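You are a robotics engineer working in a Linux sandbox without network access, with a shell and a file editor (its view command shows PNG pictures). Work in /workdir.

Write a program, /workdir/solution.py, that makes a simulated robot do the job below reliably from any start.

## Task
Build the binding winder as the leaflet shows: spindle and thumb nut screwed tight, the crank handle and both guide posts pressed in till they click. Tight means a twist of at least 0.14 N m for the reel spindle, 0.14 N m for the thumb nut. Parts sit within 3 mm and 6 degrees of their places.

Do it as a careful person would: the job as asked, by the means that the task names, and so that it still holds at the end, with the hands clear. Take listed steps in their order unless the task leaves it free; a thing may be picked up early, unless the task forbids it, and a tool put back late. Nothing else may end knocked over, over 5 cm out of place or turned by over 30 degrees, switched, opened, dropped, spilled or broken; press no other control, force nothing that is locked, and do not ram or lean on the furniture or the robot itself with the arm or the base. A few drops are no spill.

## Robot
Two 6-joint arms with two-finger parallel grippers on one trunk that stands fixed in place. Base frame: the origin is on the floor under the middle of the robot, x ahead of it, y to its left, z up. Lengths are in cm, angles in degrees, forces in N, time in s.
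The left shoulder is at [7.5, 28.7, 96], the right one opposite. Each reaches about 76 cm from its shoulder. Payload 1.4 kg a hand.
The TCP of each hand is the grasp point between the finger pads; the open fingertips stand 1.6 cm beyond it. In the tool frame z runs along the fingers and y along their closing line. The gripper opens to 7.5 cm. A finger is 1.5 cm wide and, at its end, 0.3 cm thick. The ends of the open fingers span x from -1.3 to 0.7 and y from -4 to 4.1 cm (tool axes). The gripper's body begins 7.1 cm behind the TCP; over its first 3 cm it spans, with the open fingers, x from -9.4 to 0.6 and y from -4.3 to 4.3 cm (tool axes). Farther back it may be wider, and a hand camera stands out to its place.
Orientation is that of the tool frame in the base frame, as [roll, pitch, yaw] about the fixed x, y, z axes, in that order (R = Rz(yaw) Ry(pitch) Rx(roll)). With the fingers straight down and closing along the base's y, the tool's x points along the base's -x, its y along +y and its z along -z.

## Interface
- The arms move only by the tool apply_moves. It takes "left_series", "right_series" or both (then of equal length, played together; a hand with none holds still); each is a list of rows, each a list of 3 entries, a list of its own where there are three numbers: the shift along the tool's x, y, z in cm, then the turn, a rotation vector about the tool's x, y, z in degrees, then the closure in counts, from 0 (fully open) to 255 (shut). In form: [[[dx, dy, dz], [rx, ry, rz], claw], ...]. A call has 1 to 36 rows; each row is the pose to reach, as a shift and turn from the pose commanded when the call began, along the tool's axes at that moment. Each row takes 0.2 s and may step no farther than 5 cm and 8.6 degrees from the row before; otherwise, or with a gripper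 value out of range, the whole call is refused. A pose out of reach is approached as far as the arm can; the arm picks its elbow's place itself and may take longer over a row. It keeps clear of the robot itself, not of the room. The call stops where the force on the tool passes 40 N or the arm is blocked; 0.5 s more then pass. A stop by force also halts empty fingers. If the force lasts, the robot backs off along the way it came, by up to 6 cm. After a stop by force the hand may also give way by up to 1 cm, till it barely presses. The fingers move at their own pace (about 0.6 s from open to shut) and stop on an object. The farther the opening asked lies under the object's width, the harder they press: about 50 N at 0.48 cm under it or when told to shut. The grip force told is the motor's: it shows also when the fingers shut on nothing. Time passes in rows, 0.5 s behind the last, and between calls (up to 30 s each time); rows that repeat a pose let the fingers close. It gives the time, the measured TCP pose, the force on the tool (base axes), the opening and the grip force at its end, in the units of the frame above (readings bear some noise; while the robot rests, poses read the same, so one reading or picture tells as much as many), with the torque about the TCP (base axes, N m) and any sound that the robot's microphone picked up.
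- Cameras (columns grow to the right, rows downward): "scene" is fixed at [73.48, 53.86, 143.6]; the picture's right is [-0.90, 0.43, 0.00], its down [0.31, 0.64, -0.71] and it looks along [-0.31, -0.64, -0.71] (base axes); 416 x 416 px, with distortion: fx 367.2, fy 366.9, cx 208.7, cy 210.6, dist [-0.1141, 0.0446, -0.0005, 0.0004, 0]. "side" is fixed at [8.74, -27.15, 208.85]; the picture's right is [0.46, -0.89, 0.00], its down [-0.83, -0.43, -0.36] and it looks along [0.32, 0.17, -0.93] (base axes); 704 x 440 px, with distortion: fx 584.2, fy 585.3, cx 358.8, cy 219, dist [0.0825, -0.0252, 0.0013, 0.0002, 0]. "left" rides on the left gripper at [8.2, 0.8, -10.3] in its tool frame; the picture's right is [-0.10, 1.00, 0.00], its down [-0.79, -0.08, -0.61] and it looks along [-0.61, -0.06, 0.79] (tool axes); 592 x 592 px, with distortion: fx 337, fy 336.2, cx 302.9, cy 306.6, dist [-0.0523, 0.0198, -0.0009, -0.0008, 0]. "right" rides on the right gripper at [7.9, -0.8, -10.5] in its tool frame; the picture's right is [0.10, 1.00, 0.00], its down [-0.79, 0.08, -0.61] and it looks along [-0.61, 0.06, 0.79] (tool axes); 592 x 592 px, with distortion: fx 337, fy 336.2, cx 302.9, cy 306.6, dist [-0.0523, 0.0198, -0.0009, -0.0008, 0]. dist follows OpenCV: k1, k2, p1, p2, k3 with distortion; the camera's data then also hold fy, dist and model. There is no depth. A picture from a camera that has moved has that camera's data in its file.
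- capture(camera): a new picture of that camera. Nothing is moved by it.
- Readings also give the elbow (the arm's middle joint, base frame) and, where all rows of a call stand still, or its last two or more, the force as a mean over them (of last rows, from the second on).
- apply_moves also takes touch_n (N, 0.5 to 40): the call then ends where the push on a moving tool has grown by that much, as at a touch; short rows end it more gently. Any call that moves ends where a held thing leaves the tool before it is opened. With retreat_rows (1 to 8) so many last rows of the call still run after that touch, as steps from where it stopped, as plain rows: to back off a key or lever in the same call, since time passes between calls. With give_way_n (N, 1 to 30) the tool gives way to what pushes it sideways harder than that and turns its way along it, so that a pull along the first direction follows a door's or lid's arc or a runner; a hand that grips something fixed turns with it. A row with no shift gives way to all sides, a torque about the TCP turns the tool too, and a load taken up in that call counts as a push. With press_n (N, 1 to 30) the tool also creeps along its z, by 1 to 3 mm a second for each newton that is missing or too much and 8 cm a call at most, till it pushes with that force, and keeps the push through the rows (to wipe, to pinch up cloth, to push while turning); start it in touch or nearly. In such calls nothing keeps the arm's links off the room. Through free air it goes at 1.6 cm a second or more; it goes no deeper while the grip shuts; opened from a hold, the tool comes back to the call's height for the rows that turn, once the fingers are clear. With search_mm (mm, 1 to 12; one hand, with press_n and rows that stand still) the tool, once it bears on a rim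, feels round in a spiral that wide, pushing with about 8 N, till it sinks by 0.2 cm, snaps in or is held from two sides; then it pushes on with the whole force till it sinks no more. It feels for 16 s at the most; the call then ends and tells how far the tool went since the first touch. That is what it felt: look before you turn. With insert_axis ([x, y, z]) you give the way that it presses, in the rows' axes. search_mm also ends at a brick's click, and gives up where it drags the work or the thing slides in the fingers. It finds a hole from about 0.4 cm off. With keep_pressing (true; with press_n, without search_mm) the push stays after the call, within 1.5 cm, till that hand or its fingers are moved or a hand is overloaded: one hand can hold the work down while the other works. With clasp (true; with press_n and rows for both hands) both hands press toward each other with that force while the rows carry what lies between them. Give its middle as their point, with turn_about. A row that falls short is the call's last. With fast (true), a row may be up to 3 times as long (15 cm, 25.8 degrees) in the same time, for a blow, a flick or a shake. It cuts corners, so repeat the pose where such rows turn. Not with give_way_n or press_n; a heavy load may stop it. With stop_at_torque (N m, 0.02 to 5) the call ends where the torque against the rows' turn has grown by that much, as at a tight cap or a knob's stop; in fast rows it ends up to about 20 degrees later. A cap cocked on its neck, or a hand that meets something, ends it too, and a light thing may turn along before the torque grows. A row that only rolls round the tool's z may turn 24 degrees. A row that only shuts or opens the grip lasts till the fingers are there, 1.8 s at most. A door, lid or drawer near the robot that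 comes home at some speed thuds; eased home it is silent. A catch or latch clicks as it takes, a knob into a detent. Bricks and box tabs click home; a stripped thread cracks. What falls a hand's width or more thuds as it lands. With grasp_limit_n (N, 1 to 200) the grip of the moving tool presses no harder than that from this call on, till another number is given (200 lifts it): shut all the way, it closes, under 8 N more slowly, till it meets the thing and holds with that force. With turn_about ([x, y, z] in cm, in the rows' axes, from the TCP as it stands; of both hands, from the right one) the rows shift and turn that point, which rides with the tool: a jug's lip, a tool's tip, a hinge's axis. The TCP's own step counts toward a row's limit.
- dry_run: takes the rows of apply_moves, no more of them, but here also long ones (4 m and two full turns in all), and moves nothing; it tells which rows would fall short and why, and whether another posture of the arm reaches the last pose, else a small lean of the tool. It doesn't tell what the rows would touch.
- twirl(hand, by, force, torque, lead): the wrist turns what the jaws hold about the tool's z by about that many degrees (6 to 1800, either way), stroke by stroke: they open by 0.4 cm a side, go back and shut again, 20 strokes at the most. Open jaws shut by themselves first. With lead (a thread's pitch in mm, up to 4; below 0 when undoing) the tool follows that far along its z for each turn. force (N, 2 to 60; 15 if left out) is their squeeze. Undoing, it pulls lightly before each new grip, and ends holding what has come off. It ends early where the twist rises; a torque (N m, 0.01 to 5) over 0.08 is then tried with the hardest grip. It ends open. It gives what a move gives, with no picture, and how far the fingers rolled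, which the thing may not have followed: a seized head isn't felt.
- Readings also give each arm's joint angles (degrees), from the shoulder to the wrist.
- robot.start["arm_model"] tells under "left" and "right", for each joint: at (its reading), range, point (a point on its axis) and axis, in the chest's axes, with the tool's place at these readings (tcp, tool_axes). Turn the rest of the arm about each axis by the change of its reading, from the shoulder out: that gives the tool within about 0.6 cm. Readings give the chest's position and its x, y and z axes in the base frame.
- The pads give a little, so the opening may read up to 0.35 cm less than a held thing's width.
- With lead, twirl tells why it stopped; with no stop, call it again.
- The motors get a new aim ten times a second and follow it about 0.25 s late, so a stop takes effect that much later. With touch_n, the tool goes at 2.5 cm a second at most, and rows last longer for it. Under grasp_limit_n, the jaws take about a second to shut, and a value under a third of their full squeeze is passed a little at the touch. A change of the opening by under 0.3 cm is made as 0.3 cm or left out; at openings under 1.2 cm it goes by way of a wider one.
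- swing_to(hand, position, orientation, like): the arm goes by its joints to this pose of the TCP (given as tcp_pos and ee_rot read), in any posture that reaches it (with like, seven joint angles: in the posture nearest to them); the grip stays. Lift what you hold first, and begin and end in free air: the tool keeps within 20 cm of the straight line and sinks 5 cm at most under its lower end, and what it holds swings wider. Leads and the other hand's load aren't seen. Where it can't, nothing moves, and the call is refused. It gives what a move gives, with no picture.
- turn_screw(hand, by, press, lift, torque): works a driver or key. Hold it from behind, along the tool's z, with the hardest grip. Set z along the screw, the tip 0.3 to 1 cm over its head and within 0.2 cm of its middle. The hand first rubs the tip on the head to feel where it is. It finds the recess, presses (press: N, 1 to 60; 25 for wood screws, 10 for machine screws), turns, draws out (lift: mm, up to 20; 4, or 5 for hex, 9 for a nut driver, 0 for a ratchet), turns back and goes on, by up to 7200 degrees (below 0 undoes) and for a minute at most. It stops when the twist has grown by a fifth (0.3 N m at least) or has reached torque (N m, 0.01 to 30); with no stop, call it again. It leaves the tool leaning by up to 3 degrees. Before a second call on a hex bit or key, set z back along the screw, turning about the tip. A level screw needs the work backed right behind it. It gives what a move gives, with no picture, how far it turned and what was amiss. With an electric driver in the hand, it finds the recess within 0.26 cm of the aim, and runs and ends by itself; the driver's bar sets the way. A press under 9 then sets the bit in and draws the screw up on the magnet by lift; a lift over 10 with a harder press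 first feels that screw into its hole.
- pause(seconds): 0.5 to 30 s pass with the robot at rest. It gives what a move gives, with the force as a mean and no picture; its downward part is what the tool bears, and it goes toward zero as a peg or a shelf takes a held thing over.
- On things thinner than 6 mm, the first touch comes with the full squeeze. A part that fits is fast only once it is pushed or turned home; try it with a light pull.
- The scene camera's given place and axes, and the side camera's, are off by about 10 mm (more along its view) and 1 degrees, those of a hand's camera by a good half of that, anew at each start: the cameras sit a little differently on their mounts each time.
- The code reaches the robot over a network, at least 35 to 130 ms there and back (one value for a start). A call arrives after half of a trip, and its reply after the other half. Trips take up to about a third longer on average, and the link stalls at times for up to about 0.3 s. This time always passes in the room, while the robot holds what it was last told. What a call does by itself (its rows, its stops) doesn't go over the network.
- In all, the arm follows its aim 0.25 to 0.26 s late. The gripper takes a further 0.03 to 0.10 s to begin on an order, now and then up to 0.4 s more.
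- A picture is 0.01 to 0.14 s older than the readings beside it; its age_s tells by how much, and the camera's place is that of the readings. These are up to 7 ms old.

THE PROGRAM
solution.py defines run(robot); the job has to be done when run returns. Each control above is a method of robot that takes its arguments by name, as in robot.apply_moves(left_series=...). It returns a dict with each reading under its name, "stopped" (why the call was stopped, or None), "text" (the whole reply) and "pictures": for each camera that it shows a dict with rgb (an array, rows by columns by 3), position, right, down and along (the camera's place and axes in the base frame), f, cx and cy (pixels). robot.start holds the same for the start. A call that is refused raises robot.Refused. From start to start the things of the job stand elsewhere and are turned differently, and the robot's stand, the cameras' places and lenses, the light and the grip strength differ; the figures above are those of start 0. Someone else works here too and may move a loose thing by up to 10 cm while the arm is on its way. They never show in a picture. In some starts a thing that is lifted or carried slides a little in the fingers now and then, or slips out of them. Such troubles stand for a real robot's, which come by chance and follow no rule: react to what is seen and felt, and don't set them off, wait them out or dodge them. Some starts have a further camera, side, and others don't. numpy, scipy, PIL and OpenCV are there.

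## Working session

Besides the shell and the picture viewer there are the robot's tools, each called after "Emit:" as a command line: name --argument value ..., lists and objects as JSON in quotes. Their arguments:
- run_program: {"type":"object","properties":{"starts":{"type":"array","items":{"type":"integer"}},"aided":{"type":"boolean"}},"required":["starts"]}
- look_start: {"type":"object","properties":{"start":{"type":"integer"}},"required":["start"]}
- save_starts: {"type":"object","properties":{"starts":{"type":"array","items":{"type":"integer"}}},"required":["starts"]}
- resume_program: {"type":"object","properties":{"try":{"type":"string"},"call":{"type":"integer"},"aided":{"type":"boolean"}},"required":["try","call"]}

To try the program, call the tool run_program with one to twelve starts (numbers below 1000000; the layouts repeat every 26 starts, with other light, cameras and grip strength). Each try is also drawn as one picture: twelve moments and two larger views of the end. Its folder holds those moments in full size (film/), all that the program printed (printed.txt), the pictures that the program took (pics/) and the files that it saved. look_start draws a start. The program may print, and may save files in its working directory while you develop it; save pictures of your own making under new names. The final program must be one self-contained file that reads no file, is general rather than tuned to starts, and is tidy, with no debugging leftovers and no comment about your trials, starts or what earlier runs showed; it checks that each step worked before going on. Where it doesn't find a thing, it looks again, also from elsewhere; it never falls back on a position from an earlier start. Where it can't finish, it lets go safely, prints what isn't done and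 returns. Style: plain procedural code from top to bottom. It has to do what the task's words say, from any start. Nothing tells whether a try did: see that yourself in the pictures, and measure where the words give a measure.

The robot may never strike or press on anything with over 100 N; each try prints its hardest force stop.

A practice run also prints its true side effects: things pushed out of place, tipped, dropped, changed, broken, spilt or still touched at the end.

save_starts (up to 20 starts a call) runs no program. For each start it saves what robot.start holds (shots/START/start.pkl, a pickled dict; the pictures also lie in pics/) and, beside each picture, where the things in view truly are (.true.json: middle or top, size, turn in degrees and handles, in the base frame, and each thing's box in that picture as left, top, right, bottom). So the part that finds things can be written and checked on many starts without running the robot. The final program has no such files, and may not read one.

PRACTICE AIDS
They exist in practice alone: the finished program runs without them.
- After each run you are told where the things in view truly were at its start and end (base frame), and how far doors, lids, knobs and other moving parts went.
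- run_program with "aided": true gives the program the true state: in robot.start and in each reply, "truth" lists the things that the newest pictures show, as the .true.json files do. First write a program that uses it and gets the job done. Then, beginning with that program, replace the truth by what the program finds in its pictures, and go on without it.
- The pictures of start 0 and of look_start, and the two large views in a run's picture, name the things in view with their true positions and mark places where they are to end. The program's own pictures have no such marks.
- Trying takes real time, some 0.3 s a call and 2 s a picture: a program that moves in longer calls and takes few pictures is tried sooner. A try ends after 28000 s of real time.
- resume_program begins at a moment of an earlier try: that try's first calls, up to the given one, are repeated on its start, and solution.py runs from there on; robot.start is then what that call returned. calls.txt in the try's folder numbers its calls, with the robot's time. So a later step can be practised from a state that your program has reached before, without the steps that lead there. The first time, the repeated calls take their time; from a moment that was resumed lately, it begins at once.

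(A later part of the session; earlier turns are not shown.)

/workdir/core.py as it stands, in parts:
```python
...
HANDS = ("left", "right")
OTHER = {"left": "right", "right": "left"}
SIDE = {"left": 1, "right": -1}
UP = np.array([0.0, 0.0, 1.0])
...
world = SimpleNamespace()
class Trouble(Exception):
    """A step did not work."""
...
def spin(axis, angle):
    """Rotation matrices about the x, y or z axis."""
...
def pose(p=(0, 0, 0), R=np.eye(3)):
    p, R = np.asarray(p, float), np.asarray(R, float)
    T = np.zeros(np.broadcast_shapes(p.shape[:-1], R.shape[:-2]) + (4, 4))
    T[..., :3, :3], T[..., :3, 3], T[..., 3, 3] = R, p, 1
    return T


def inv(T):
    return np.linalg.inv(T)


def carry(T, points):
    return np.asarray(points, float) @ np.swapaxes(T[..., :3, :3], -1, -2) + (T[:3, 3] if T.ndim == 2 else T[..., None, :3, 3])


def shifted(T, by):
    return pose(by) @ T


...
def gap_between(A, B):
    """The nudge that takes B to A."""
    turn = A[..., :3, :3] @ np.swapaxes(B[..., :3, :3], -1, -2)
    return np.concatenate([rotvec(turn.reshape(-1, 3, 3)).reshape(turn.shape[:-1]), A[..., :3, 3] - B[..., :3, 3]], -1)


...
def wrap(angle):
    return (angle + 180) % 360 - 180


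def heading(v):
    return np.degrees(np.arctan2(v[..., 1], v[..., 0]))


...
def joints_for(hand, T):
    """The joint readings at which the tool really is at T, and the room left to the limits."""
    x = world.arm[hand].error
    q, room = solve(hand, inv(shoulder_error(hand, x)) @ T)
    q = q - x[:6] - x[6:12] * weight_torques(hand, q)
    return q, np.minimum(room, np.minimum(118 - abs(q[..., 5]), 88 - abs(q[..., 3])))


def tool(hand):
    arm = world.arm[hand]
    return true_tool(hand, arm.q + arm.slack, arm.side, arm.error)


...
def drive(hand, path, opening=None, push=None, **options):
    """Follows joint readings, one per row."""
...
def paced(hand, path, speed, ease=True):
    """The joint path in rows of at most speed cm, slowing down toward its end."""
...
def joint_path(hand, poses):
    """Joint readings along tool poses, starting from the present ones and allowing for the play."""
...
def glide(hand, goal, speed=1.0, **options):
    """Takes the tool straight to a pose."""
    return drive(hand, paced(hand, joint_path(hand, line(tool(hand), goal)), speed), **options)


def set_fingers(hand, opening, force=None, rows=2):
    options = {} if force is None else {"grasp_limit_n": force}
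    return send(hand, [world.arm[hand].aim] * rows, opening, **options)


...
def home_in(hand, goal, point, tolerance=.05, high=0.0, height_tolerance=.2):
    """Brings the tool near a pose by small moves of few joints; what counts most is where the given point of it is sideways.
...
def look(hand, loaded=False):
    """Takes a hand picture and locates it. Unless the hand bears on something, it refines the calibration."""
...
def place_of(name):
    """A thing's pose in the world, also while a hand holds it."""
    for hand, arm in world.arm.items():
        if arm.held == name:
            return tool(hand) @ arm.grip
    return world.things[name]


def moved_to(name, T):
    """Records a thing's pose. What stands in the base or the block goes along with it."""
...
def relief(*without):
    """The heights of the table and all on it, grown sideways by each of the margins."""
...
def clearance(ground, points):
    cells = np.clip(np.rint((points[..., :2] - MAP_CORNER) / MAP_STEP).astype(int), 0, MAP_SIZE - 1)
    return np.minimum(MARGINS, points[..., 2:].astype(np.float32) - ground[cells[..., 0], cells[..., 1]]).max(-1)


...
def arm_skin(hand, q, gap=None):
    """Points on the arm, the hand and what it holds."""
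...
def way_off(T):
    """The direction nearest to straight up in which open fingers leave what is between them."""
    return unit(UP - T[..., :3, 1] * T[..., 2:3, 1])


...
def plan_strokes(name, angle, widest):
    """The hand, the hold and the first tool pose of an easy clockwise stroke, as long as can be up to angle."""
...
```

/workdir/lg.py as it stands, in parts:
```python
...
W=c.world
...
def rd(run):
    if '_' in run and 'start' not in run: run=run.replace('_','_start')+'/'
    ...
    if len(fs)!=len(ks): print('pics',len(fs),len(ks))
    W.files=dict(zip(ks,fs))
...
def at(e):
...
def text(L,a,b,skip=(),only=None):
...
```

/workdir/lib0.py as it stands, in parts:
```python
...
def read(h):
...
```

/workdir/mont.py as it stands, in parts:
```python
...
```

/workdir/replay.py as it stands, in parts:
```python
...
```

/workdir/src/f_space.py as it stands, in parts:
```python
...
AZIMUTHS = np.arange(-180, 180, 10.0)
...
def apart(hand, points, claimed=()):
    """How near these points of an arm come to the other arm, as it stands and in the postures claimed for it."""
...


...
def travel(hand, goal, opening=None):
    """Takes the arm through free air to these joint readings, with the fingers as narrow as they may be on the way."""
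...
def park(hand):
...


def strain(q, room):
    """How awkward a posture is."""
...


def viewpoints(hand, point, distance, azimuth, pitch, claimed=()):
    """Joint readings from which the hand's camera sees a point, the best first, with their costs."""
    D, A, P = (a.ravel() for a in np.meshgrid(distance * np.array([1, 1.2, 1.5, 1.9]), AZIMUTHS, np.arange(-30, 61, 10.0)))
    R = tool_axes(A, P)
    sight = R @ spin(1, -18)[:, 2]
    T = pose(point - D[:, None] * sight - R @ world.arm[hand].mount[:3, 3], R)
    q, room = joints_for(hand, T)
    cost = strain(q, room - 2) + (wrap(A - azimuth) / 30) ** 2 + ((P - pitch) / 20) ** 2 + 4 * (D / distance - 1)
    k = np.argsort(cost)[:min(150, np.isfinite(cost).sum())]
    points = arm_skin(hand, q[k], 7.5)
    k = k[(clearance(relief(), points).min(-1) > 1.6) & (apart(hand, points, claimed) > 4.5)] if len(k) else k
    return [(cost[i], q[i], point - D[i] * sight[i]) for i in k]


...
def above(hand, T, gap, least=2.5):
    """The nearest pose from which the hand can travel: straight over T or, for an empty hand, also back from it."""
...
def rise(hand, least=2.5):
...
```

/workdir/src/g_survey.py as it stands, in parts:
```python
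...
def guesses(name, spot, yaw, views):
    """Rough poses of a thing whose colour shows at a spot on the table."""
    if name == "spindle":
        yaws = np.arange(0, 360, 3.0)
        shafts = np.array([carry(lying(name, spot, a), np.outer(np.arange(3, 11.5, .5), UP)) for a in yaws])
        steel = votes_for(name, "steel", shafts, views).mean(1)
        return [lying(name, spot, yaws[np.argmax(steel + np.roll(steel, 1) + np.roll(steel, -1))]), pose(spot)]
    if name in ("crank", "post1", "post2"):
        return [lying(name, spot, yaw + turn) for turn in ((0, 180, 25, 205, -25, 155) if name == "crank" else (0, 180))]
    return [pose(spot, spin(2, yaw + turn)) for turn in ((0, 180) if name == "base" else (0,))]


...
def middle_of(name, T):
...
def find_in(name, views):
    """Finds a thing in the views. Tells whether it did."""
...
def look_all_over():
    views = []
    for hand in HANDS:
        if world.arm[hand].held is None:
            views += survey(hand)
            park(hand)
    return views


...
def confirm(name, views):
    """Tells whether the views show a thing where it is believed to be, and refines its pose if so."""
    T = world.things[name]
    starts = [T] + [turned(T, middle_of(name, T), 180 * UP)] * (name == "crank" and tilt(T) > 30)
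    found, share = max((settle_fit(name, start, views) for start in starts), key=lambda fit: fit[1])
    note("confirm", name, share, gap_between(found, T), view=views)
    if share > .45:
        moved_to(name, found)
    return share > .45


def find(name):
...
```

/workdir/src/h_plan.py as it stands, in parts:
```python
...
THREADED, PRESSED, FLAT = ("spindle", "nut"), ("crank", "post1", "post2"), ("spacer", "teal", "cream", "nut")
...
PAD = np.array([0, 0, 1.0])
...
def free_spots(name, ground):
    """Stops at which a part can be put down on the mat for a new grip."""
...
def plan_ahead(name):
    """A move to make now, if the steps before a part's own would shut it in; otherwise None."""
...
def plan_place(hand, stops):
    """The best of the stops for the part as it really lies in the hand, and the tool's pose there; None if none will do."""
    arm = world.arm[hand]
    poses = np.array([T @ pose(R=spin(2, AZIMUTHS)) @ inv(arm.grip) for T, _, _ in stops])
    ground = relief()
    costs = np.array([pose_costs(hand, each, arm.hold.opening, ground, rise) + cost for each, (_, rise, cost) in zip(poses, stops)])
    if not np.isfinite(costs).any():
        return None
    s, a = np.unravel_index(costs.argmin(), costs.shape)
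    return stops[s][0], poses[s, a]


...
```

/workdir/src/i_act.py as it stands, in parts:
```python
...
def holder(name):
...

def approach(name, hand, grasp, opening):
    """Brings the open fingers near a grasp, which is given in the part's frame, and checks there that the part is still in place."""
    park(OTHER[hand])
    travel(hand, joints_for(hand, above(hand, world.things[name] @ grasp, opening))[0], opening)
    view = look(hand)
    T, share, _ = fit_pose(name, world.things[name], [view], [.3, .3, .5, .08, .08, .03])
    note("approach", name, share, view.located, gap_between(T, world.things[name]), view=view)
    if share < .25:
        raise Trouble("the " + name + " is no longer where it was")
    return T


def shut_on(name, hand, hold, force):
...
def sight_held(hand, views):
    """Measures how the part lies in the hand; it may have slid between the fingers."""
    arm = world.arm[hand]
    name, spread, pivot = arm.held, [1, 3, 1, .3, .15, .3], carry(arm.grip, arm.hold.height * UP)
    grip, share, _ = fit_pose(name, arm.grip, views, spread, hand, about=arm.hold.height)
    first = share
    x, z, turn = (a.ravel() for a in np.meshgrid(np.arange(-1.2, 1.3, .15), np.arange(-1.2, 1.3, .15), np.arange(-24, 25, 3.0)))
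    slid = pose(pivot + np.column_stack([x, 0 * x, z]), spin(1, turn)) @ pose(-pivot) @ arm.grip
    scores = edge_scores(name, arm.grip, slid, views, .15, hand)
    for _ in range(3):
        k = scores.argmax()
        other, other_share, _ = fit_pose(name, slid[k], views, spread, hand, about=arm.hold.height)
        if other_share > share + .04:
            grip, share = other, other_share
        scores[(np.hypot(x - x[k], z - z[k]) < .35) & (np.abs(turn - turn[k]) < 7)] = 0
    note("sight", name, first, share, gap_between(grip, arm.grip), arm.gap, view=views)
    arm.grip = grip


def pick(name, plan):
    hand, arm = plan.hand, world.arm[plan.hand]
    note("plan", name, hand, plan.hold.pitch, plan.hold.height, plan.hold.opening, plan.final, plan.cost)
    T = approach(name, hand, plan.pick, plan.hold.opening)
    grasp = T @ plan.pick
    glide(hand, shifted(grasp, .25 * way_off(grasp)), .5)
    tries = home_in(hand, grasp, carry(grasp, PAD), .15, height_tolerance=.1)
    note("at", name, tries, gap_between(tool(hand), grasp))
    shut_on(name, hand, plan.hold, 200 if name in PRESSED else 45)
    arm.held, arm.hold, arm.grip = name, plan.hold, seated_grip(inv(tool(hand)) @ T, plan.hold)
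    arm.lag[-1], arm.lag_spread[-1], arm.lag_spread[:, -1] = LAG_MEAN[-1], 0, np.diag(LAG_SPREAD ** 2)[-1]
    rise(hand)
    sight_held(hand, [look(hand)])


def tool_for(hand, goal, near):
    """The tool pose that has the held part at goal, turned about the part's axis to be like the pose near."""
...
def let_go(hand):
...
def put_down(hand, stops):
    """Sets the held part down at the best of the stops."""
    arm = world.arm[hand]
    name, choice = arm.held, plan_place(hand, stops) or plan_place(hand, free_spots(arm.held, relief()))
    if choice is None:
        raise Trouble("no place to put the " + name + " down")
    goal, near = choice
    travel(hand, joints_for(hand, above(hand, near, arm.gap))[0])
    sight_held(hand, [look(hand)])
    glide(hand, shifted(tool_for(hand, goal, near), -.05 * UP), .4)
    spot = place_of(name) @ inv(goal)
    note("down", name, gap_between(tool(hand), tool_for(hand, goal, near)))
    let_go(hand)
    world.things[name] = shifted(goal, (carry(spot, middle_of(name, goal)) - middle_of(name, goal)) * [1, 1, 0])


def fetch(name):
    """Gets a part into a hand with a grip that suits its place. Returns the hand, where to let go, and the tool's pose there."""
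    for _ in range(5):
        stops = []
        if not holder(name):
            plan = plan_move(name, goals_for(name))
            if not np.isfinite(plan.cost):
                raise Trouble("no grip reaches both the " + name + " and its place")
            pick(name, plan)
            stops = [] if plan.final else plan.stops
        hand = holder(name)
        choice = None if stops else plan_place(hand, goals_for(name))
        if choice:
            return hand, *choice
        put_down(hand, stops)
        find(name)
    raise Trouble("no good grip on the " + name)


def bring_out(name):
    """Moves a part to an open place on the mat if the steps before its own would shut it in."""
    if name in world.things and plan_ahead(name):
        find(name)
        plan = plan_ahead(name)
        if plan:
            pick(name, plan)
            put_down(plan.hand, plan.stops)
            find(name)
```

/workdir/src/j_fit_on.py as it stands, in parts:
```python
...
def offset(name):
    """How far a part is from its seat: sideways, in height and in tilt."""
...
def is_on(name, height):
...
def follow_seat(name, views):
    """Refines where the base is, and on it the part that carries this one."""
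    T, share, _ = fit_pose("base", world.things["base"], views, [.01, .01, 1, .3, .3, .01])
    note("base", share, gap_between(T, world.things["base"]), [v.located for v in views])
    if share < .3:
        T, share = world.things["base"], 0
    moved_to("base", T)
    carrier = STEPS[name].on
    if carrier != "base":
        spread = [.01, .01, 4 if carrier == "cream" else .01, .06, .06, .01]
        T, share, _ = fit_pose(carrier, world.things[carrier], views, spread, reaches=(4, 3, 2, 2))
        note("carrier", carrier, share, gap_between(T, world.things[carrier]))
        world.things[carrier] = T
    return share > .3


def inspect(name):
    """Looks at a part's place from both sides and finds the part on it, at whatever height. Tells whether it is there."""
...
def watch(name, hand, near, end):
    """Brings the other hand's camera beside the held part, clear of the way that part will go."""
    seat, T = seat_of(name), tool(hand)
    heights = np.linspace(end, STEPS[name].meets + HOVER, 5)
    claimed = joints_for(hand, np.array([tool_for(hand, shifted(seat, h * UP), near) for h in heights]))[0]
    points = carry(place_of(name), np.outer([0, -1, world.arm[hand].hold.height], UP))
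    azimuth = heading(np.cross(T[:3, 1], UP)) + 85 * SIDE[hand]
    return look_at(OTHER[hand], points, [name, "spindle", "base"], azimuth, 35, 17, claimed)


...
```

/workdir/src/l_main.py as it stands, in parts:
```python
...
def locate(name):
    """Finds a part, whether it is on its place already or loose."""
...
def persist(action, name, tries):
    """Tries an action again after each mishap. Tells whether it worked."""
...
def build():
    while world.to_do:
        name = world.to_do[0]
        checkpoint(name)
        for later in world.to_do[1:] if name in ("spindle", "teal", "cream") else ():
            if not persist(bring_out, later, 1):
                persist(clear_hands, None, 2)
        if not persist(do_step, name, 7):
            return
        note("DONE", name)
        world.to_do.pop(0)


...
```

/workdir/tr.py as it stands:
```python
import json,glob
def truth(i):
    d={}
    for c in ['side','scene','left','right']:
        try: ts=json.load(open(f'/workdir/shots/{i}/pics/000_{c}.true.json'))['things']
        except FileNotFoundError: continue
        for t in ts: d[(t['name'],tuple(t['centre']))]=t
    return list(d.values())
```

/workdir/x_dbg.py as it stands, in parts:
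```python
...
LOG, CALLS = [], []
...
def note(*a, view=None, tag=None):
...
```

```bash
cd /workdir; cat x_dbg.py; cat lg.py; cat ev.py; cat t8.py
```

```text
import pickle, time, copy, traceback
np.set_printoptions(precision=2, suppress=True, linewidth=170)
LOG, CALLS = [], []
RESUME = None


def strip(v):
    v = copy.copy(v)
    v.smooth = v.rgb = None
    return v


def note(*a, view=None, tag=None):
    if tag is not None:
        tag.call = len(CALLS) + world.call0
        return
    text = ' '.join(('%.2f' % x if isinstance(x, float) else str(x)) for x in a)
    if a[0] in ('TROUBLE',):
        print(len(CALLS) + world.call0, text[8:90])
    views = [] if view is None else view if isinstance(view, list) else [view]
    LOG.append(dict(text=text, call=len(CALLS) + world.call0, clock=world.reply.get('clock'), views=[strip(v) for v in views], things={n: place_of(n) for n in world.things},
                    arm={h: lean_copy(a) for h, a in world.arm.items()}, truth=getattr(world, 'truth', None)))


def lean_copy(a):
    a = copy.copy(a)
    a.sights = []
    return a


class Logged:
    def __init__(s, robot):
        s.robot, s.start, s.Refused = robot, robot.start, robot.Refused

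    def __getattr__(s, name):
        def call(**kw):
            r = getattr(s.robot, name)(**kw)
            if 'truth' in r:
                world.truth = r['truth']
            CALLS.append(dict(name=name, kw={k: v for k, v in kw.items() if 'series' not in k}, hand=[h for h in HANDS if h + '_series' in kw],
                              reply={k: v for k, v in r.items() if k not in ('pictures', 'text')}, aim={h: a.aim for h, a in world.arm.items()},
                              held={h: a.held for h, a in world.arm.items()}))
            return r
        return call


def checkpoint(name):
    d = {k: v for k, v in vars(world).items() if k not in ('robot',)}
    d['call0'] = len(CALLS) + world.call0
    pickle.dump(d, open('cp_%s_%d.pkl' % (name, d['call0']), 'wb'))
    finish()


def finish():
    pickle.dump(dict(log=LOG, calls=CALLS, call0=world.call0, arm=world.arm, mat=world.mat, things=world.things), open('log.pkl', 'wb'))


real_run = run


def run(robot):
    world.call0 = 0
    try:
        if RESUME:
            vars(world).update(pickle.load(open('/workdir/runs/' + RESUME + '.pkl', 'rb')))
            world.robot = Logged(robot)
            resumed()
        else:
            real_run(Logged(robot))
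    except Exception:
        print(traceback.format_exc()[-600:])
    finally:
        finish()


def resumed():
    build()
    print(world.to_do, world.upset)
    persist(clear_hands, None, 3)
import cv2,glob,sys,pickle,os,numpy as np,core as c
from mont import mont
np.set_printoptions(precision=2, suppress=True, linewidth=170)
c.note=lambda *a,**k:None
W=c.world
NM={'winder base':'base','post block':'block','reel spindle':'spindle','spacer ring':'spacer','teal reel flange':'teal','pink binding roll':'roll','cream reel flange':'cream','thumb nut':'nut','crank handle':'crank','guide post':'post'}
def rd(run):
    if '_' in run and 'start' not in run: run=run.replace('_','_start')+'/'
    d=sorted(glob.glob(f'/workdir/runs/{run}*' if run[-1]!='/' else f'/workdir/runs/{run}'))[-1]; L=pickle.load(open(d+'/log.pkl','rb')); W.mat=L['mat']; W.unseen=0; W.arm=L['arm']; W.things=L['things']; L['dir']=d; W.dir=d
    fs=sorted((f for f in glob.glob(d+'/pics/*.png') if '/000_' not in f),key=lambda f:int(os.path.basename(f).split('_')[0])); ks=[k for k,cl in enumerate(L['calls'],L['call0']+1) if cl['name']=='capture']
    if len(fs)!=len(ks): print('pics',len(fs),len(ks))
    W.files=dict(zip(ks,fs))
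    return L
def full(v):
    if v.rgb is None:
        v.rgb=cv2.imread(W.files[v.call])[:,:,::-1].copy(); v.smooth=cv2.GaussianBlur(v.rgb.astype(np.float32),(0,0),1.0)
    return v
def at(e):
    W.arm=e['arm']; W.things=dict(e['things']); return [full(v) for v in e['views']]
def tru(t,n):
    return [(*x['centre'],x['yaw'],x['tilt']) for x in t or [] if NM.get(x['name'])==n.rstrip('12')]
def drawn(v,names,centre=None,half=None,size=600):
    if centre is None: m=np.array([296,296.]); r=296
    else: m=c.project(v,centre); r=half*v.K[0,0]/c.norm(centre-v.T[:3,3])
    s=size/2/r; M=np.array([[-s,0,size/2+s*m[0]],[0,-s,size/2+s*m[1]]]); o=cv2.warpAffine(v.rgb,M,(size,size),flags=cv2.INTER_CUBIC if s>1 else cv2.INTER_AREA)
    for n in names:
        T=W.things[n]
        for h,a in W.arm.items():
            if a.held==n: T=v.hands[h][0]@a.grip
        for p in c.visible_edges(v,n,T)[1]: cv2.circle(o,tuple(np.rint((M@[*p,1])*16).astype(int).tolist()),12,(0,255,0),-1,cv2.LINE_AA,4)
    return o
def name_in(e): return next((x for x in e['text'].split() if x in e['things']),None)
def pics(L,calls,cols=4,half=None,size=400,draw=True):
    ims=[]; seen=set()
    for e in L['log'][::-1]:
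        if e['call'] in calls and e['views']:
            n=name_in(e)
            for v in at(e)[::-1]:
                if v.call in seen: continue
                seen.add(v.call)
                o=drawn(v,list(W.things) if draw else [],None if not half else c.middle_of(n,W.things[n]),half,size); cv2.putText(o,f"{v.call} {e['text'][:24]}",(4,14),0,.5,(255,255,0),1); ims.append(o)
    mont(ims[::-1],cols)
def text(L,a,b,skip=(),only=None):
    for e in L['log']:
        w=e['text'].split()[0]
        if a<=e['call']<=b and w not in skip and (not only or w in only):
            n=name_in(e); t=tru(e['truth'],n) if n else []
            print(e['call'],' '.join(e['text'].split())[:130].replace('[ ','[').replace(' ]',']').replace('0.','.'),*(['T(%.1f %.1f %.1f %d %d)'%x for x in t] if w not in('plan','at','base','carrier') else []))
if __name__=='__main__':
    L=rd(sys.argv[1]); m=sys.argv[2]
    if m=='t': text(L,int(sys.argv[3]),int(sys.argv[4]),*( [(),sys.argv[5][1:].split(',')] if len(sys.argv)>5 and sys.argv[5][0]=='+' else [sys.argv[5].split(',')] if len(sys.argv)>5 else []))
    if m=='p': pics(L,[int(x) for x in sys.argv[3].split(',')],int(sys.argv[4]),float(sys.argv[5]) or None,int(sys.argv[6]),len(sys.argv)<8)
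    if m=='r':
        ims=[]
        for k in sys.argv[3].split(','):
            f=W.files[int(k)]; s=int(sys.argv[5]); o=cv2.resize(cv2.imread(f)[::-1,::-1,::-1],(s,s),interpolation=cv2.INTER_AREA); cv2.putText(o,k,(4,14),0,.5,(255,255,0),1); ims.append(o)
        mont(ims,int(sys.argv[4]))
    if m=='c':
        last=None
        for k,cl in enumerate(L['calls'],L['call0']+1):
            r=cl['reply']
            if int(sys.argv[3])<=k<=int(sys.argv[4]):
                h=(cl['hand'] or [cl['kw'].get('hand')])[0]
                print(k,cl['name'][:5],h and h[0],r.get('clock'),r.get(f'{h}_tcp_pos',''),r.get(f'{h}_finger_gap',''),r.get('stopped') or '',r.get('heard',''),*[tru(r.get('truth'),n) for n in sys.argv[5:]])
from lg import *
def events(L):
    """jumps of things in the truth, with what the hands did"""
    last={}; out=[]
    for k,cl in enumerate(L['calls'],L['call0']+1):
        r=cl['reply']
        for n in ('base','block','spindle','spacer','teal','roll','cream','nut','crank'):
            t=tru(r.get('truth'),n)
            if not t: continue
            t=np.array(t[0])
            held=n in cl['held'].values()
            if n in last and not held and not last[n][1] and (c.norm(t[:3]-last[n][0][:3])>.45 or (n in('base','block') and abs(t[3]-last[n][0][3])>1)):
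                out.append('%d %s %s %s>%s'%(k,n,cl['name'][:5]+''.join(h[0] for h in cl['hand']),last[n][0],t))
            last[n]=(t,held)
        if 'left the tool' in str(r.get('stopped')):
            n=[x for x in cl['held'].values() if x]; h=cl['hand'][0]
            out.append('%d DROP %s t=%d row%s tcp %s -> %s'%(k,n,r['clock'],r['stopped'].split()[3],r[h+'_tcp_pos'],tru(r.get('truth'),n[0]) if n else ''))
    return out
if __name__=='__main__':
    for run in sys.argv[1:]:
        print(run); print('\n'.join(events(rd(run))))
from dbg import *
import sys,time,types
W=c.world; c.note=lambda *a,**k:None
def setup(i,seed=0):
    st=pickle.load(open(f'shots/{i}/start.pkl','rb'))
    c.wake(types.SimpleNamespace(start=st))
    for h in c.HANDS: W.arm[h].q=c.parking(h); W.arm[h].aim=c.parking(h)
    t=truth(i); W.things=things_from(t); W.unseen=0
    b=[x for x in t if 'block' in x['name']][0]['centre']; W.mat=np.array(b[:2])+[10,23.5]
    W.things['base']=c.pose([*(W.mat+[3.5,0]),74.3],c.spin(2,-90))
    for n in list(W.things):
        if n not in('post1','post2'): W.things[n][2,3]=74.3
    rng=np.random.default_rng(i+100*seed)
    for n,key in(('spindle','spindle'),('crank','crank')):
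        if n not in W.things: continue
        ctr=np.array([x for x in t if key in x['name']][0]['centre'])
        del W.things[n]; g=c.relief()
        for k in range(400):
            T=c.lying(n,(0,0),rng.uniform(0,360)); m=c.middle_of(n,T); T=c.shifted(T,[*(ctr-m)[:2],0])
            P=c.carry(T,c.form_of(n).skin); cells=np.rint((P[:,:2]-c.MAP_CORNER)/c.MAP_STEP).astype(int)
            if (g[cells[:,0],cells[:,1],2 if k<200 else 1]<74.31).all(): break
        W.things[n]=T
def take(n,p,stops):
    a=W.arm[p.hand]; a.held,a.hold,a.grip=n,p.hold,c.inv(p.pick); r=c.plan_place(p.hand,stops); a.held=None
    if r is None: return '!'
    W.things[n]=r[0]; return '%s%s%d'%(p.hand[0],'' if p.hold.across else 'E',p.hold.pitch)+('t' if p.hold.opening-p.hold.width<1 else '')
def show(n):
    s=''
    if n in("spindle","teal","cream"):
        for m in list(c.STEPS)[list(c.STEPS).index(n)+1:]:
            p=m in W.things and c.plan_ahead(m)
            if p: s+='{%s %s %.0f} '%(m,take(m,p,p.stops),p.cost)
    s+=n[:3]+':'
    if n in W.things:
      for k in range(4):
        p=c.plan_move(n,c.goals_for(n))
        if not np.isfinite(p.cost): s+='FAIL'; break
        s+=take(n,p,p.stops)+('(%.0f)'%p.cost if p.final else '>')
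        if p.final: break
    else: s+='?'
    W.things[n]=c.seat_of(n)
    if n in('spindle','nut'):
        try:
            p=c.plan_strokes(n,2000,False); q=c.plan_strokes(n,28,True); s+='[%s%d %d|%s%d w%.0f %d]'%(p.hand[0],p.hold.pitch,p.by,q.hand[0],q.hold.pitch,q.hold.width,q.by)
        except c.Trouble: s+='[FAIL]'
    return s
if __name__=='__main__':
  for i in map(int,sys.argv[2:]):
    t=time.time(); setup(i,int(sys.argv[1]))
    print(i,' '.join(show(n) for n in c.STEPS),'%.0fs'%(time.time()-t),flush=True)
```

```bash
cd /workdir; cat t11.py; python3 lg.py 025_4 t 0 2000 +TROUBLE,strokes,DONE,firm | cut -c1-110 | head -40; ls runs/025_start4 | head -30; cat dbg.py | head -30
```

```text
from lg import *
L=rd('025_6')
def ev(call,key): return [e for e in L['log'] if e['call']==call and e['text'].startswith(key)][0]
e=ev(239,'strokes'); at(e); p=c.plan_strokes('spindle',2000,False); T=p.tool; h='left'
for way in (c.way_off(T),-T[:3,2]):
    poses=c.pose(np.arange(0,8,.5)[:,None]*way)@T; q,room=c.joints_for(h,poses); P=c.arm_skin(h,q,2.8); e=c.clearance(c.relief(),P); print(room,e.min(1)); k=e[1].argmin(); print(c.hand_skin(2.8)[k],P[1,k]-W.things['spindle'][:3,3])
    print(c.gap_between(c.true_tool(h,q,0,W.arm[h].error),poses)[:2])
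68 strokes spindle right 5.00 1.20 19.00 -2658.82 T(46.7 -7.6 83.8 97 0)
161 strokes spindle right 55.00 3.60 3.00 -28 T(46.7 -7.6 83.1 113 0)
181 firm spindle True -.08 T(46.7 -7.6 83.1 100 0)
181 DONE spindle T(46.7 -7.6 83.1 100 0)
208 DONE spacer T(46.7 -7.6 79.5 -66 0)
220 TROUBLE teal the teal slipped out of the fingers T(56.6 5.3 76.9 -20 19)
328 TROUBLE teal the teal is not to be found T(56.6 5.3 76.9 -20 19)
436 TROUBLE teal the teal is not to be found T(56.6 5.3 76.9 -20 19)
544 TROUBLE teal the teal is not to be found T(56.6 5.3 76.9 -20 19)
652 TROUBLE teal the teal is not to be found T(56.6 5.3 76.9 -20 19)
760 TROUBLE teal the teal is not to be found T(56.6 5.3 76.9 -20 19)
868 TROUBLE teal the teal is not to be found T(56.6 5.3 76.9 -20 19)
calls.txt
cp_spacer_181.pkl
cp_spindle_44.pkl
cp_teal_208.pkl
film
film.png
log.pkl
pics
printed.txt
solution.py
from replay import *
import cv2,json
from tr import truth
NM={'winder base':'base','post block':'block','reel spindle':'spindle','spacer ring':'spacer','teal reel flange':'teal','pink binding roll':'roll','cream reel flange':'cream','thumb nut':'nut','crank handle':'crank','guide post':'post'}
def things_from(tr):
    out={};k=0
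    for t in tr:
        if t['name'] not in NM: continue
        n=NM[t['name']]
        if n=='post': k+=1; n+=str(k)
        R=c.spin(2,t['yaw'])@c.spin(1,t['tilt']); out[n]=c.pose(t['centre'],R)@c.pose((0,0,-t['size'][2]/2))
    return out
def crop(v,name,T,size=300,draw=True,margin=1.25):
    px=c.project(v,c.carry(T,c.form_of(name).skin)); m=(px.min(0)+px.max(0))/2; r=max((px.max(0)-px.min(0)).max()/2*margin,18); s=size/2/r
    M=np.array([[-s,0,size/2+s*m[0]],[0,-s,size/2+s*m[1]]]) if getattr(v,'hand',None) else np.array([[s,0,size/2-s*m[0]],[0,s,size/2-s*m[1]]])
    o=cv2.warpAffine(v.rgb,M,(size,size),flags=cv2.INTER_CUBIC)
    if draw:
        for p in c.visible_edges(v,name,T)[1]:
            cv2.circle(o,tuple(np.rint((M@[*p,1])*16).astype(int).tolist()),14,(0,255,0),-1,cv2.LINE_AA,4)
    return o
def near_views(V,name,T,n=4,maxd=30):
    o=[]
    for v in V:
        if not v.located: continue
        d=c.norm(v.T[:3,3]-T[:3,3]); k=len(c.visible_edges(v,name,T)[0]); a=len(c.outline(c.form_of(name),c.carry(c.inv(T),v.T[:3,3]),max(d/v.K[0,0]*4,.5 if c.form_of(name).box else 0))[0])
        if d<maxd and k>.55*a: o.append((d,v))
    return [v for d,v in sorted(o,key=lambda x:x[0])[:n]]
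```

```bash
cd /workdir; python3 - <<'E'
s=open('lg.py').read()
s=s.replace("print(e['call'],' '.join(e['text'].split())[:130].replace('[ ','[').replace(' ]',']').replace('0.','.'),","print(e['call'],re.sub(r'(?<![0-9])0\\.','.',' '.join(e['text'].split())[:130].replace('[ ','[').replace(' ]',']')),")
s=s.replace("import cv2,glob","import re,cv2,glob")
open('lg.py','w').write(s)
E
cat > t11.py <<'E'
from lg import *
L=rd('025_6')
def ev(call,key): return [e for e in L['log'] if e['call']==call and e['text'].startswith(key)][0]
e=ev(239,'strokes'); at(e); print(e['text']); p=c.plan_strokes('spindle',2000,False); T=p.tool; h=p.hand
print(h,p.hold.pitch,p.hold.height,W.things['spindle'][:3,3],T[:3,3],T[:3,2])
for way in (c.way_off(T),-T[:3,2]):
    poses=c.pose(np.arange(0,8,1)[:,None]*way)@T; q,room=c.joints_for(h,poses); P=c.arm_skin(h,q,2.8); e=c.clearance(c.relief(),P); print(room,e.min(1),e.argmin(1),P.shape); k=e[1].argmin(); print(P[1,k])
print({n:T[:3,3] for n,T in W.things.items()}, {h:a.held for h,a in W.arm.items()})
E
python3 t11.py; python3 lg.py 025_6 t 225 260 | cut -c1-150
```

```text
strokes spindle left 35.00 1.20 140.00 -2169.88
left 35.0 4.0 [50.56  3.13 77.7 ] [50.07  2.74 82.51] [ 0.46  0.36 -0.81]
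[14.47 13.38 12.2  10.92  9.55  8.08  6.53  4.88] [ 0.   -6.01 -5.01 -4.01 -3.01 -2.01 -1.01 -0.01] [404 404 404 404 404 404 404 404] (8, 456, 3)
[49.88  3.18 82.39]
[14.47 13.92 13.27 12.52 11.66 10.71  9.67  8.52] [ 0.   -6.83 -7.26 -4.73  0.    0.5   1.    1.5 ] [404 395 395 410 409 408 409 408] (8, 456, 3)
[50.72  3.67 81.58]
{'base': array([50.66,  7.59, 74.35]), 'block': array([ 37.53, -15.98,  74.29]), 'post1': array([ 37.52, -11.79,  74.88]), 'post2': array([ 37.53, -15.99,  74.88]), 'teal': array([55.05, 29.83, 74.31]), 'cream': array([ 49.23, -26.07,  74.3 ]), 'roll': array([32.33, 15.72, 74.31]), 'spacer': array([31.13,  1.32, 74.3 ]), 'nut': array([50.64,  3.31, 91.44]), 'spindle': array([50.56,  3.13, 77.7 ]), 'crank': array([ 35.57, -20.2 ,  74.96])} {'left': 'nut', 'right': None}
226 approach spindle .70 True [.02 .15 . -.02 -.01 .] T(51.2 2.6 83.7 -165 0)
229 STOP left stopped in row 5 (left hand): the torque grew by the amount asked; the commanded pose is now the measured one 1.12
230 stroke spindle 0 False 6.17 .04 T(51.2 2.5 83.7 -171 0)
234 STOP left stopped in row 4 (left hand): the torque grew by the amount asked; the commanded pose is now the measured one 1.12
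235 stroke spindle 0 False 5.22 .01 T(51.1 2.5 83.7 -176 0)
239 base .91 [. -. -.07 -.02 -.01 -.] [np.True_]
239 inspect spindle .87 [.05 .65 .56] T(51.1 2.5 83.7 -176 0)
239 strokes spindle left 35.00 1.20 140.00 -2169.88 T(51.1 2.5 83.7 -176 0)
240 TROUBLE spindle no free way for the left arm T(51.1 2.5 83.7 -176 0)
244 confirm base .97 [.02 . -.06 .01 .01 -.] T(51.3 7.0 76.3 -92 0)
246 base .95 [. . . -.01 . -.] [np.True_]
246 inspect spindle .83 [.05 .63 .56] T(51.1 2.5 83.7 -176 0)
246 strokes spindle left 35.00 1.20 140.00 -2127.51 T(51.1 2.5 83.7 -176 0)
247 TROUBLE spindle no free way for the left arm T(51.1 2.5 83.7 -176 0)
251 confirm base .98 [.01 -. .01 .01 -. -.] T(51.3 7.0 76.3 -92 0)
253 base .96 [. -. . -. .01 -.] [np.True_]
253 inspect spindle .84 [.06 .65 .64] T(51.1 2.5 83.7 -176 0)
253 strokes spindle left 35.00 1.20 140.00 -2165.77 T(51.1 2.5 83.7 -176 0)
256 approach spindle .71 True [-.09 .06 . -.01 -.04 .] T(51.1 2.5 83.7 -176 0)
```

```bash
cd /workdir; cat > src/k_screw.py <<'E'


# ---------------------------------------------------------------- turning and screwing

PITCH = .125
TIGHT = .24


def around(T, axis, angles):
    """The pose T turned about the upright line through a point."""
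    return pose(axis, spin(2, angles)) @ pose(-np.asarray(axis)) @ T


def turn_about(stroke, start, end, speed, push=None):
    """Swings the tool about the stroke's axis, between two angles counted from where the stroke begins."""
    poses = around(stroke.tool, stroke.axis, np.linspace(start, end, int(abs(end - start) / 4) + 2))
    if not drive(stroke.hand, paced(stroke.hand, joint_path(stroke.hand, poses), speed), push=push):
        raise Trouble("the " + stroke.hand + " hand was stopped in a turn")


def twist(stroke):
    """The torque (N m) against a clockwise turn about the stroke's axis, with the joints' friction in it."""
    lever = (tool(stroke.hand)[:3, 3] - stroke.axis) / 100
    return world.reply[stroke.hand + "_ft_torque"][2] + np.cross(lever, world.arm[stroke.hand].force)[2]


def begin_strokes(name, by, widest=False):
    """Puts open fingers round a part such that they can turn it, clockwise if by is negative."""
    stroke = plan_strokes(name, abs(by), widest)
    stroke.axis = world.things[name][:3, 3]
    stroke.tool = around(stroke.tool, stroke.axis, -stroke.by * (by > 0))
    note("strokes", name, stroke.hand, stroke.hold.pitch, stroke.hold.width, stroke.by, by)
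    approach(name, stroke.hand, inv(world.things[name]) @ stroke.tool, stroke.hold)
    glide(stroke.hand, stroke.tool, .6)
    return stroke


def take_hold(name, stroke, force):
    home_in(stroke.hand, stroke.tool, carry(stroke.tool, PAD), .15, height_tolerance=.15)
    shut_on(name, stroke.hand, stroke.hold, force)


def turn_part(name, by, force, speed):
    """Turns a part stroke by stroke, with a grip so light that the fingers slip once the part is fast."""
    stroke = begin_strokes(name, by)
    count = int(np.ceil(abs(by) / stroke.by))
    for k in range(count):
        if k:
            turn_about(stroke, by / count, 0, 3.5)
        take_hold(name, stroke, force)
        turn_about(stroke, 0, by / count, speed, -UP * (name in THREADED))
        note("stroke", name, by / count, twist(stroke))
        set_fingers(stroke.hand, stroke.hold.opening, 200)
        sunk = np.clip(-by / count / 360 * PITCH, 0, max(offset(name)[1], 0)) * (name in THREADED)
        stroke.tool, world.things[name] = shifted(stroke.tool, -sunk * UP), shifted(world.things[name], -sunk * UP)
    rise(stroke.hand)


def base_heading(name, hand):
    follow_seat(name, [look(hand, loaded=True)])
    return heading(world.things["base"][:3, 0])


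def tighten(name):
    """Turns a part on in small steps with a firm grip. Tells whether the twist rose to TIGHT or began to turn the whole base.

    The same steps with open fingers first show how much of the reading is the arm's own friction."""
    stroke = begin_strokes(name, -32, widest=True)
    angles, idle, tight = -np.arange(0, min(stroke.by, 32) + 1, 4), [], False
    for start, end in zip(angles, angles[1:]):
        turn_about(stroke, start, end, .6)
        idle.append(twist(stroke))
    turn_about(stroke, angles[-1], 0, 1.5)
    take_hold(name, stroke, 200)
    before = base_heading(name, stroke.hand)
    for start, end, friction in zip(angles, angles[1:], idle):
        turn_about(stroke, start, end, .6, -UP)
        felt, dragged = twist(stroke) - friction, wrap(before - base_heading(name, stroke.hand))
        note("firm", name, end, friction, felt, dragged)
        tight = felt > TIGHT or dragged > (1 if felt > .17 else 3)
        if tight:
            break
    let_go(stroke.hand)
    return tight


def screw_tight(name):
    """Runs a part down its thread and tightens it."""
    for _ in range(5):
        turn_part(name, -max(offset(name)[1], 0) / PITCH * 360 - 200, 30 if name == "spindle" else 12, 2.2)
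        if not inspect(name):
            raise Trouble("the " + name + " has left its thread")
        if is_on(name, .2) and tighten(name) and inspect(name) and is_on(name, .2):
            return
    raise Trouble("the " + name + " does not get tight")


def turn_socket():
    """Turns the cream flange till its socket points along the base, as in the leaflet."""
    for _ in range(4):
        miss = wrap(heading(world.things["base"][:3, 0]) - heading(world.things["cream"][:3, 0]))
        note("socket", miss)
        if abs(miss) < 3:
            return
        turn_part("cream", miss, 18, 1.5)
        if not inspect("cream"):
            raise Trouble("the cream flange has left the spindle")
    raise Trouble("the socket does not stay in line")
E
python3 - <<'E'
import re
def sub(f,a,b,n=1):
    s=open(f).read(); assert a in s,(f,a); open(f,'w').write(s.replace(a,b,n))
sub('src/i_act.py','''def approach(name, hand, grasp, opening):
    """Brings the open fingers near a grasp, which is given in the part's frame, and checks there that the part is still in place."""
    park(OTHER[hand])
    travel(hand, joints_for(hand, above(hand, world.things[name] @ grasp, opening))[0], opening)
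''','''def approach(name, hand, grasp, hold):
    """Brings the open fingers near a grasp, which is given in the part's frame, and checks there that the part is still in place."""
    world.arm[hand].hold = hold
    park(OTHER[hand])
    travel(hand, joints_for(hand, above(hand, world.things[name] @ grasp, hold.opening))[0], hold.opening)
''')
sub('src/i_act.py','approach(name, hand, plan.pick, plan.hold.opening)','approach(name, hand, plan.pick, plan.hold)')
sub('src/i_act.py','arm.held, arm.hold, arm.grip = name, plan.hold, seated_grip','arm.held, arm.grip = name, seated_grip')
sub('src/i_act.py','''        if other_share > share + .04:
            grip, share = other, other_share
''','''        other_share -= .04 + .1 * np.hypot(x[k], z[k]) + .003 * abs(turn[k])
        if other_share > share:
            grip, share = other, other_share
''')
sub('src/i_act.py','''    name, choice = arm.held, plan_place(hand, stops) or plan_place(hand, free_spots(arm.held, relief()))
    if choice is None:
        raise Trouble("no place to put the " + name + " down")
    goal, near = choice
    travel(hand, joints_for(hand, above(hand, near, arm.gap))[0])
    sight_held(hand, [look(hand)])
    glide(hand, shifted(tool_for(hand, goal, near), -.05 * UP), .4)
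    spot = place_of(name) @ inv(goal)
    note("down", name, gap_between(tool(hand), tool_for(hand, goal, near)))
    let_go(hand)
    world.things[name] = shifted(goal, (carry(spot, middle_of(name, goal)) - middle_of(name, goal)) * [1, 1, 0])
''','''    name, anywhere = arm.held, free_spots(arm.held, relief())
    for spots, short in ((stops, .3), (anywhere, .3), (anywhere, 1.0)):
        choice = plan_place(hand, [(shifted(T, short * UP), *more) for T, *more in spots])
        if choice:
            break
    else:
        raise Trouble("no place to put the " + name + " down")
    goal, near = shifted(choice[0], -short * UP), choice[1]
    travel(hand, joints_for(hand, above(hand, near, arm.gap))[0])
    sight_held(hand, [look(hand)])
    glide(hand, shifted(tool_for(hand, goal, near), (short - .35) * UP), .4)
    miss = middle_of(name, place_of(name)) - middle_of(name, goal)
    note("down", name, short, gap_between(tool(hand), tool_for(hand, goal, near)))
    let_go(hand)
    world.things[name] = shifted(goal, miss * [1, 1, 0])


def empty_hands(keep=None):
    for hand, arm in world.arm.items():
        if arm.held not in (None, keep):
            put_down(hand, [])
''')
sub('src/i_act.py','''    if name in world.things and plan_ahead(name):
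''','''    empty_hands()
    if name in world.things and plan_ahead(name):
''')
sub('src/h_plan.py','''    arm = world.arm[hand]
    poses = np.array([T @ pose(R=spin(2, AZIMUTHS))''','''    arm = world.arm[hand]
    if not stops:
        return None
    poses = np.array([T @ pose(R=spin(2, AZIMUTHS))''')
sub('src/l_main.py','''    if not holder(name):
        locate(name)
''','''    empty_hands(name)
    if not holder(name):
        locate(name)
''')
sub('src/l_main.py','''    for hand in HANDS:
        if world.arm[hand].held:
            put_down(hand, [])
    for hand in HANDS:
        park(hand)
''','''    empty_hands()
    for hand in HANDS:
        park(hand)
''')
sub('src/l_main.py','''            if not persist(bring_out, later, 1):
                persist(clear_hands, None, 2)
''','''            persist(bring_out, later, 3)
''')
sub('src/f_space.py','''    cost = strain(q, room - 2) + (wrap(A - azimuth) / 30) ** 2 + ((P - pitch) / 20) ** 2 + 4 * (D / distance - 1)
    k = np.argsort(cost)[:min(150, np.isfinite(cost).sum())]
    points = arm_skin(hand, q[k], 7.5)
    k = k[(clearance(relief(), points).min(-1) > 1.6) & (apart(hand, points, claimed) > 4.5)] if len(k) else k
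    return [(cost[i], q[i], point - D[i] * sight[i]) for i in k]
''','''    aside = np.abs(wrap(A[:, None] - np.atleast_1d(azimuth))).min(1)
    cost = strain(q, room - 2) + (aside / 30) ** 2 + ((P - pitch) / 20) ** 2 + 4 * (D / distance - 1)
    order, ground, found = np.argsort(cost)[:np.isfinite(cost).sum()], relief(), []
    for k in (order[first:first + 100] for first in range(0, len(order), 100)):
        points = arm_skin(hand, q[k], 7.5)
        k = k[(clearance(ground, points).min(-1) > 1.6) & (apart(hand, points, claimed) > 4.5)]
        found += [(cost[i], q[i], point - D[i] * sight[i]) for i in k]
        if len(found) > 40:
            break
    return found
''')
sub('src/j_fit_on.py','azimuth = heading(np.cross(T[:3, 1], UP)) + 85 * SIDE[hand]','azimuth = heading(np.cross(T[:3, 1], UP)) + np.array([85, -85])')
sub('src/g_survey.py','''    return [pose(spot, spin(2, yaw + turn)) for turn in ((0, 180) if name == "base" else (0,))]''','''    poses = [pose(spot, spin(2, yaw + turn)) for turn in ((0, 180) if name == "base" else (0,))]
    return [max(poses, key=lambda T: T[:3, 0] @ world.things[name][:3, 0])] if name in world.things else poses''')
sub('src/j_fit_on.py','''    if share < .3:
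        T, share = world.things["base"], 0
    moved_to("base", T)
''','''    if share > .45:
        moved_to("base", T)
    elif not find_in("base", views):
        return False
''')
sub('src/j_fit_on.py','''    return share > .3


def inspect''','''    return carrier == "base" or share > .3


def inspect''')
E
python3 - <<'E'
s=open('/workdir/x_dbg.py').read()
s=s.replace('''def resumed():''','''real_build = build


def build():
    while world.to_do:
        real_build()
        if world.to_do and world.to_do[0] in PRESSED:
            print('SKIP', world.to_do.pop(0))
        else:
            return


def resumed():''')
s=s.replace("        print(len(CALLS) + world.call0, text[8:90])\n","        world.troubles = getattr(world, 'troubles', 0) + 1\n        if world.troubles < 7:\n            print(len(CALLS) + world.call0, text[8:70])\n")
open('/workdir/x_dbg.py','w').write(s)
E
sed -i 's/        if not persist(do_step, name, 7):/        if not persist(do_step, name, 4):/' src/l_main.py; ./mk.sh x_dbg.py; python3 t8.py 0 0 4
```

```text
0 spi:r-100>r-45(2)[r50 130|r55 w4 30] spa:l52(1) tea:l50(0) rol:r40(0) cre:r37(0) nut:r27(4)[r62 130|r35 w3 30] cra:r100>r85(1) pos:l50(0) pos:r45(0) 26s
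4 spi:r75(2)[r5 190|r55 w4 30] spa:l52(1) tea:l47(0) rol:r45(0) cre:r20(0) nut:r20(0)[r5 190|r17 w3 30] cra:r80(1) pos:r30(0) pos:r25(0) 8s
```

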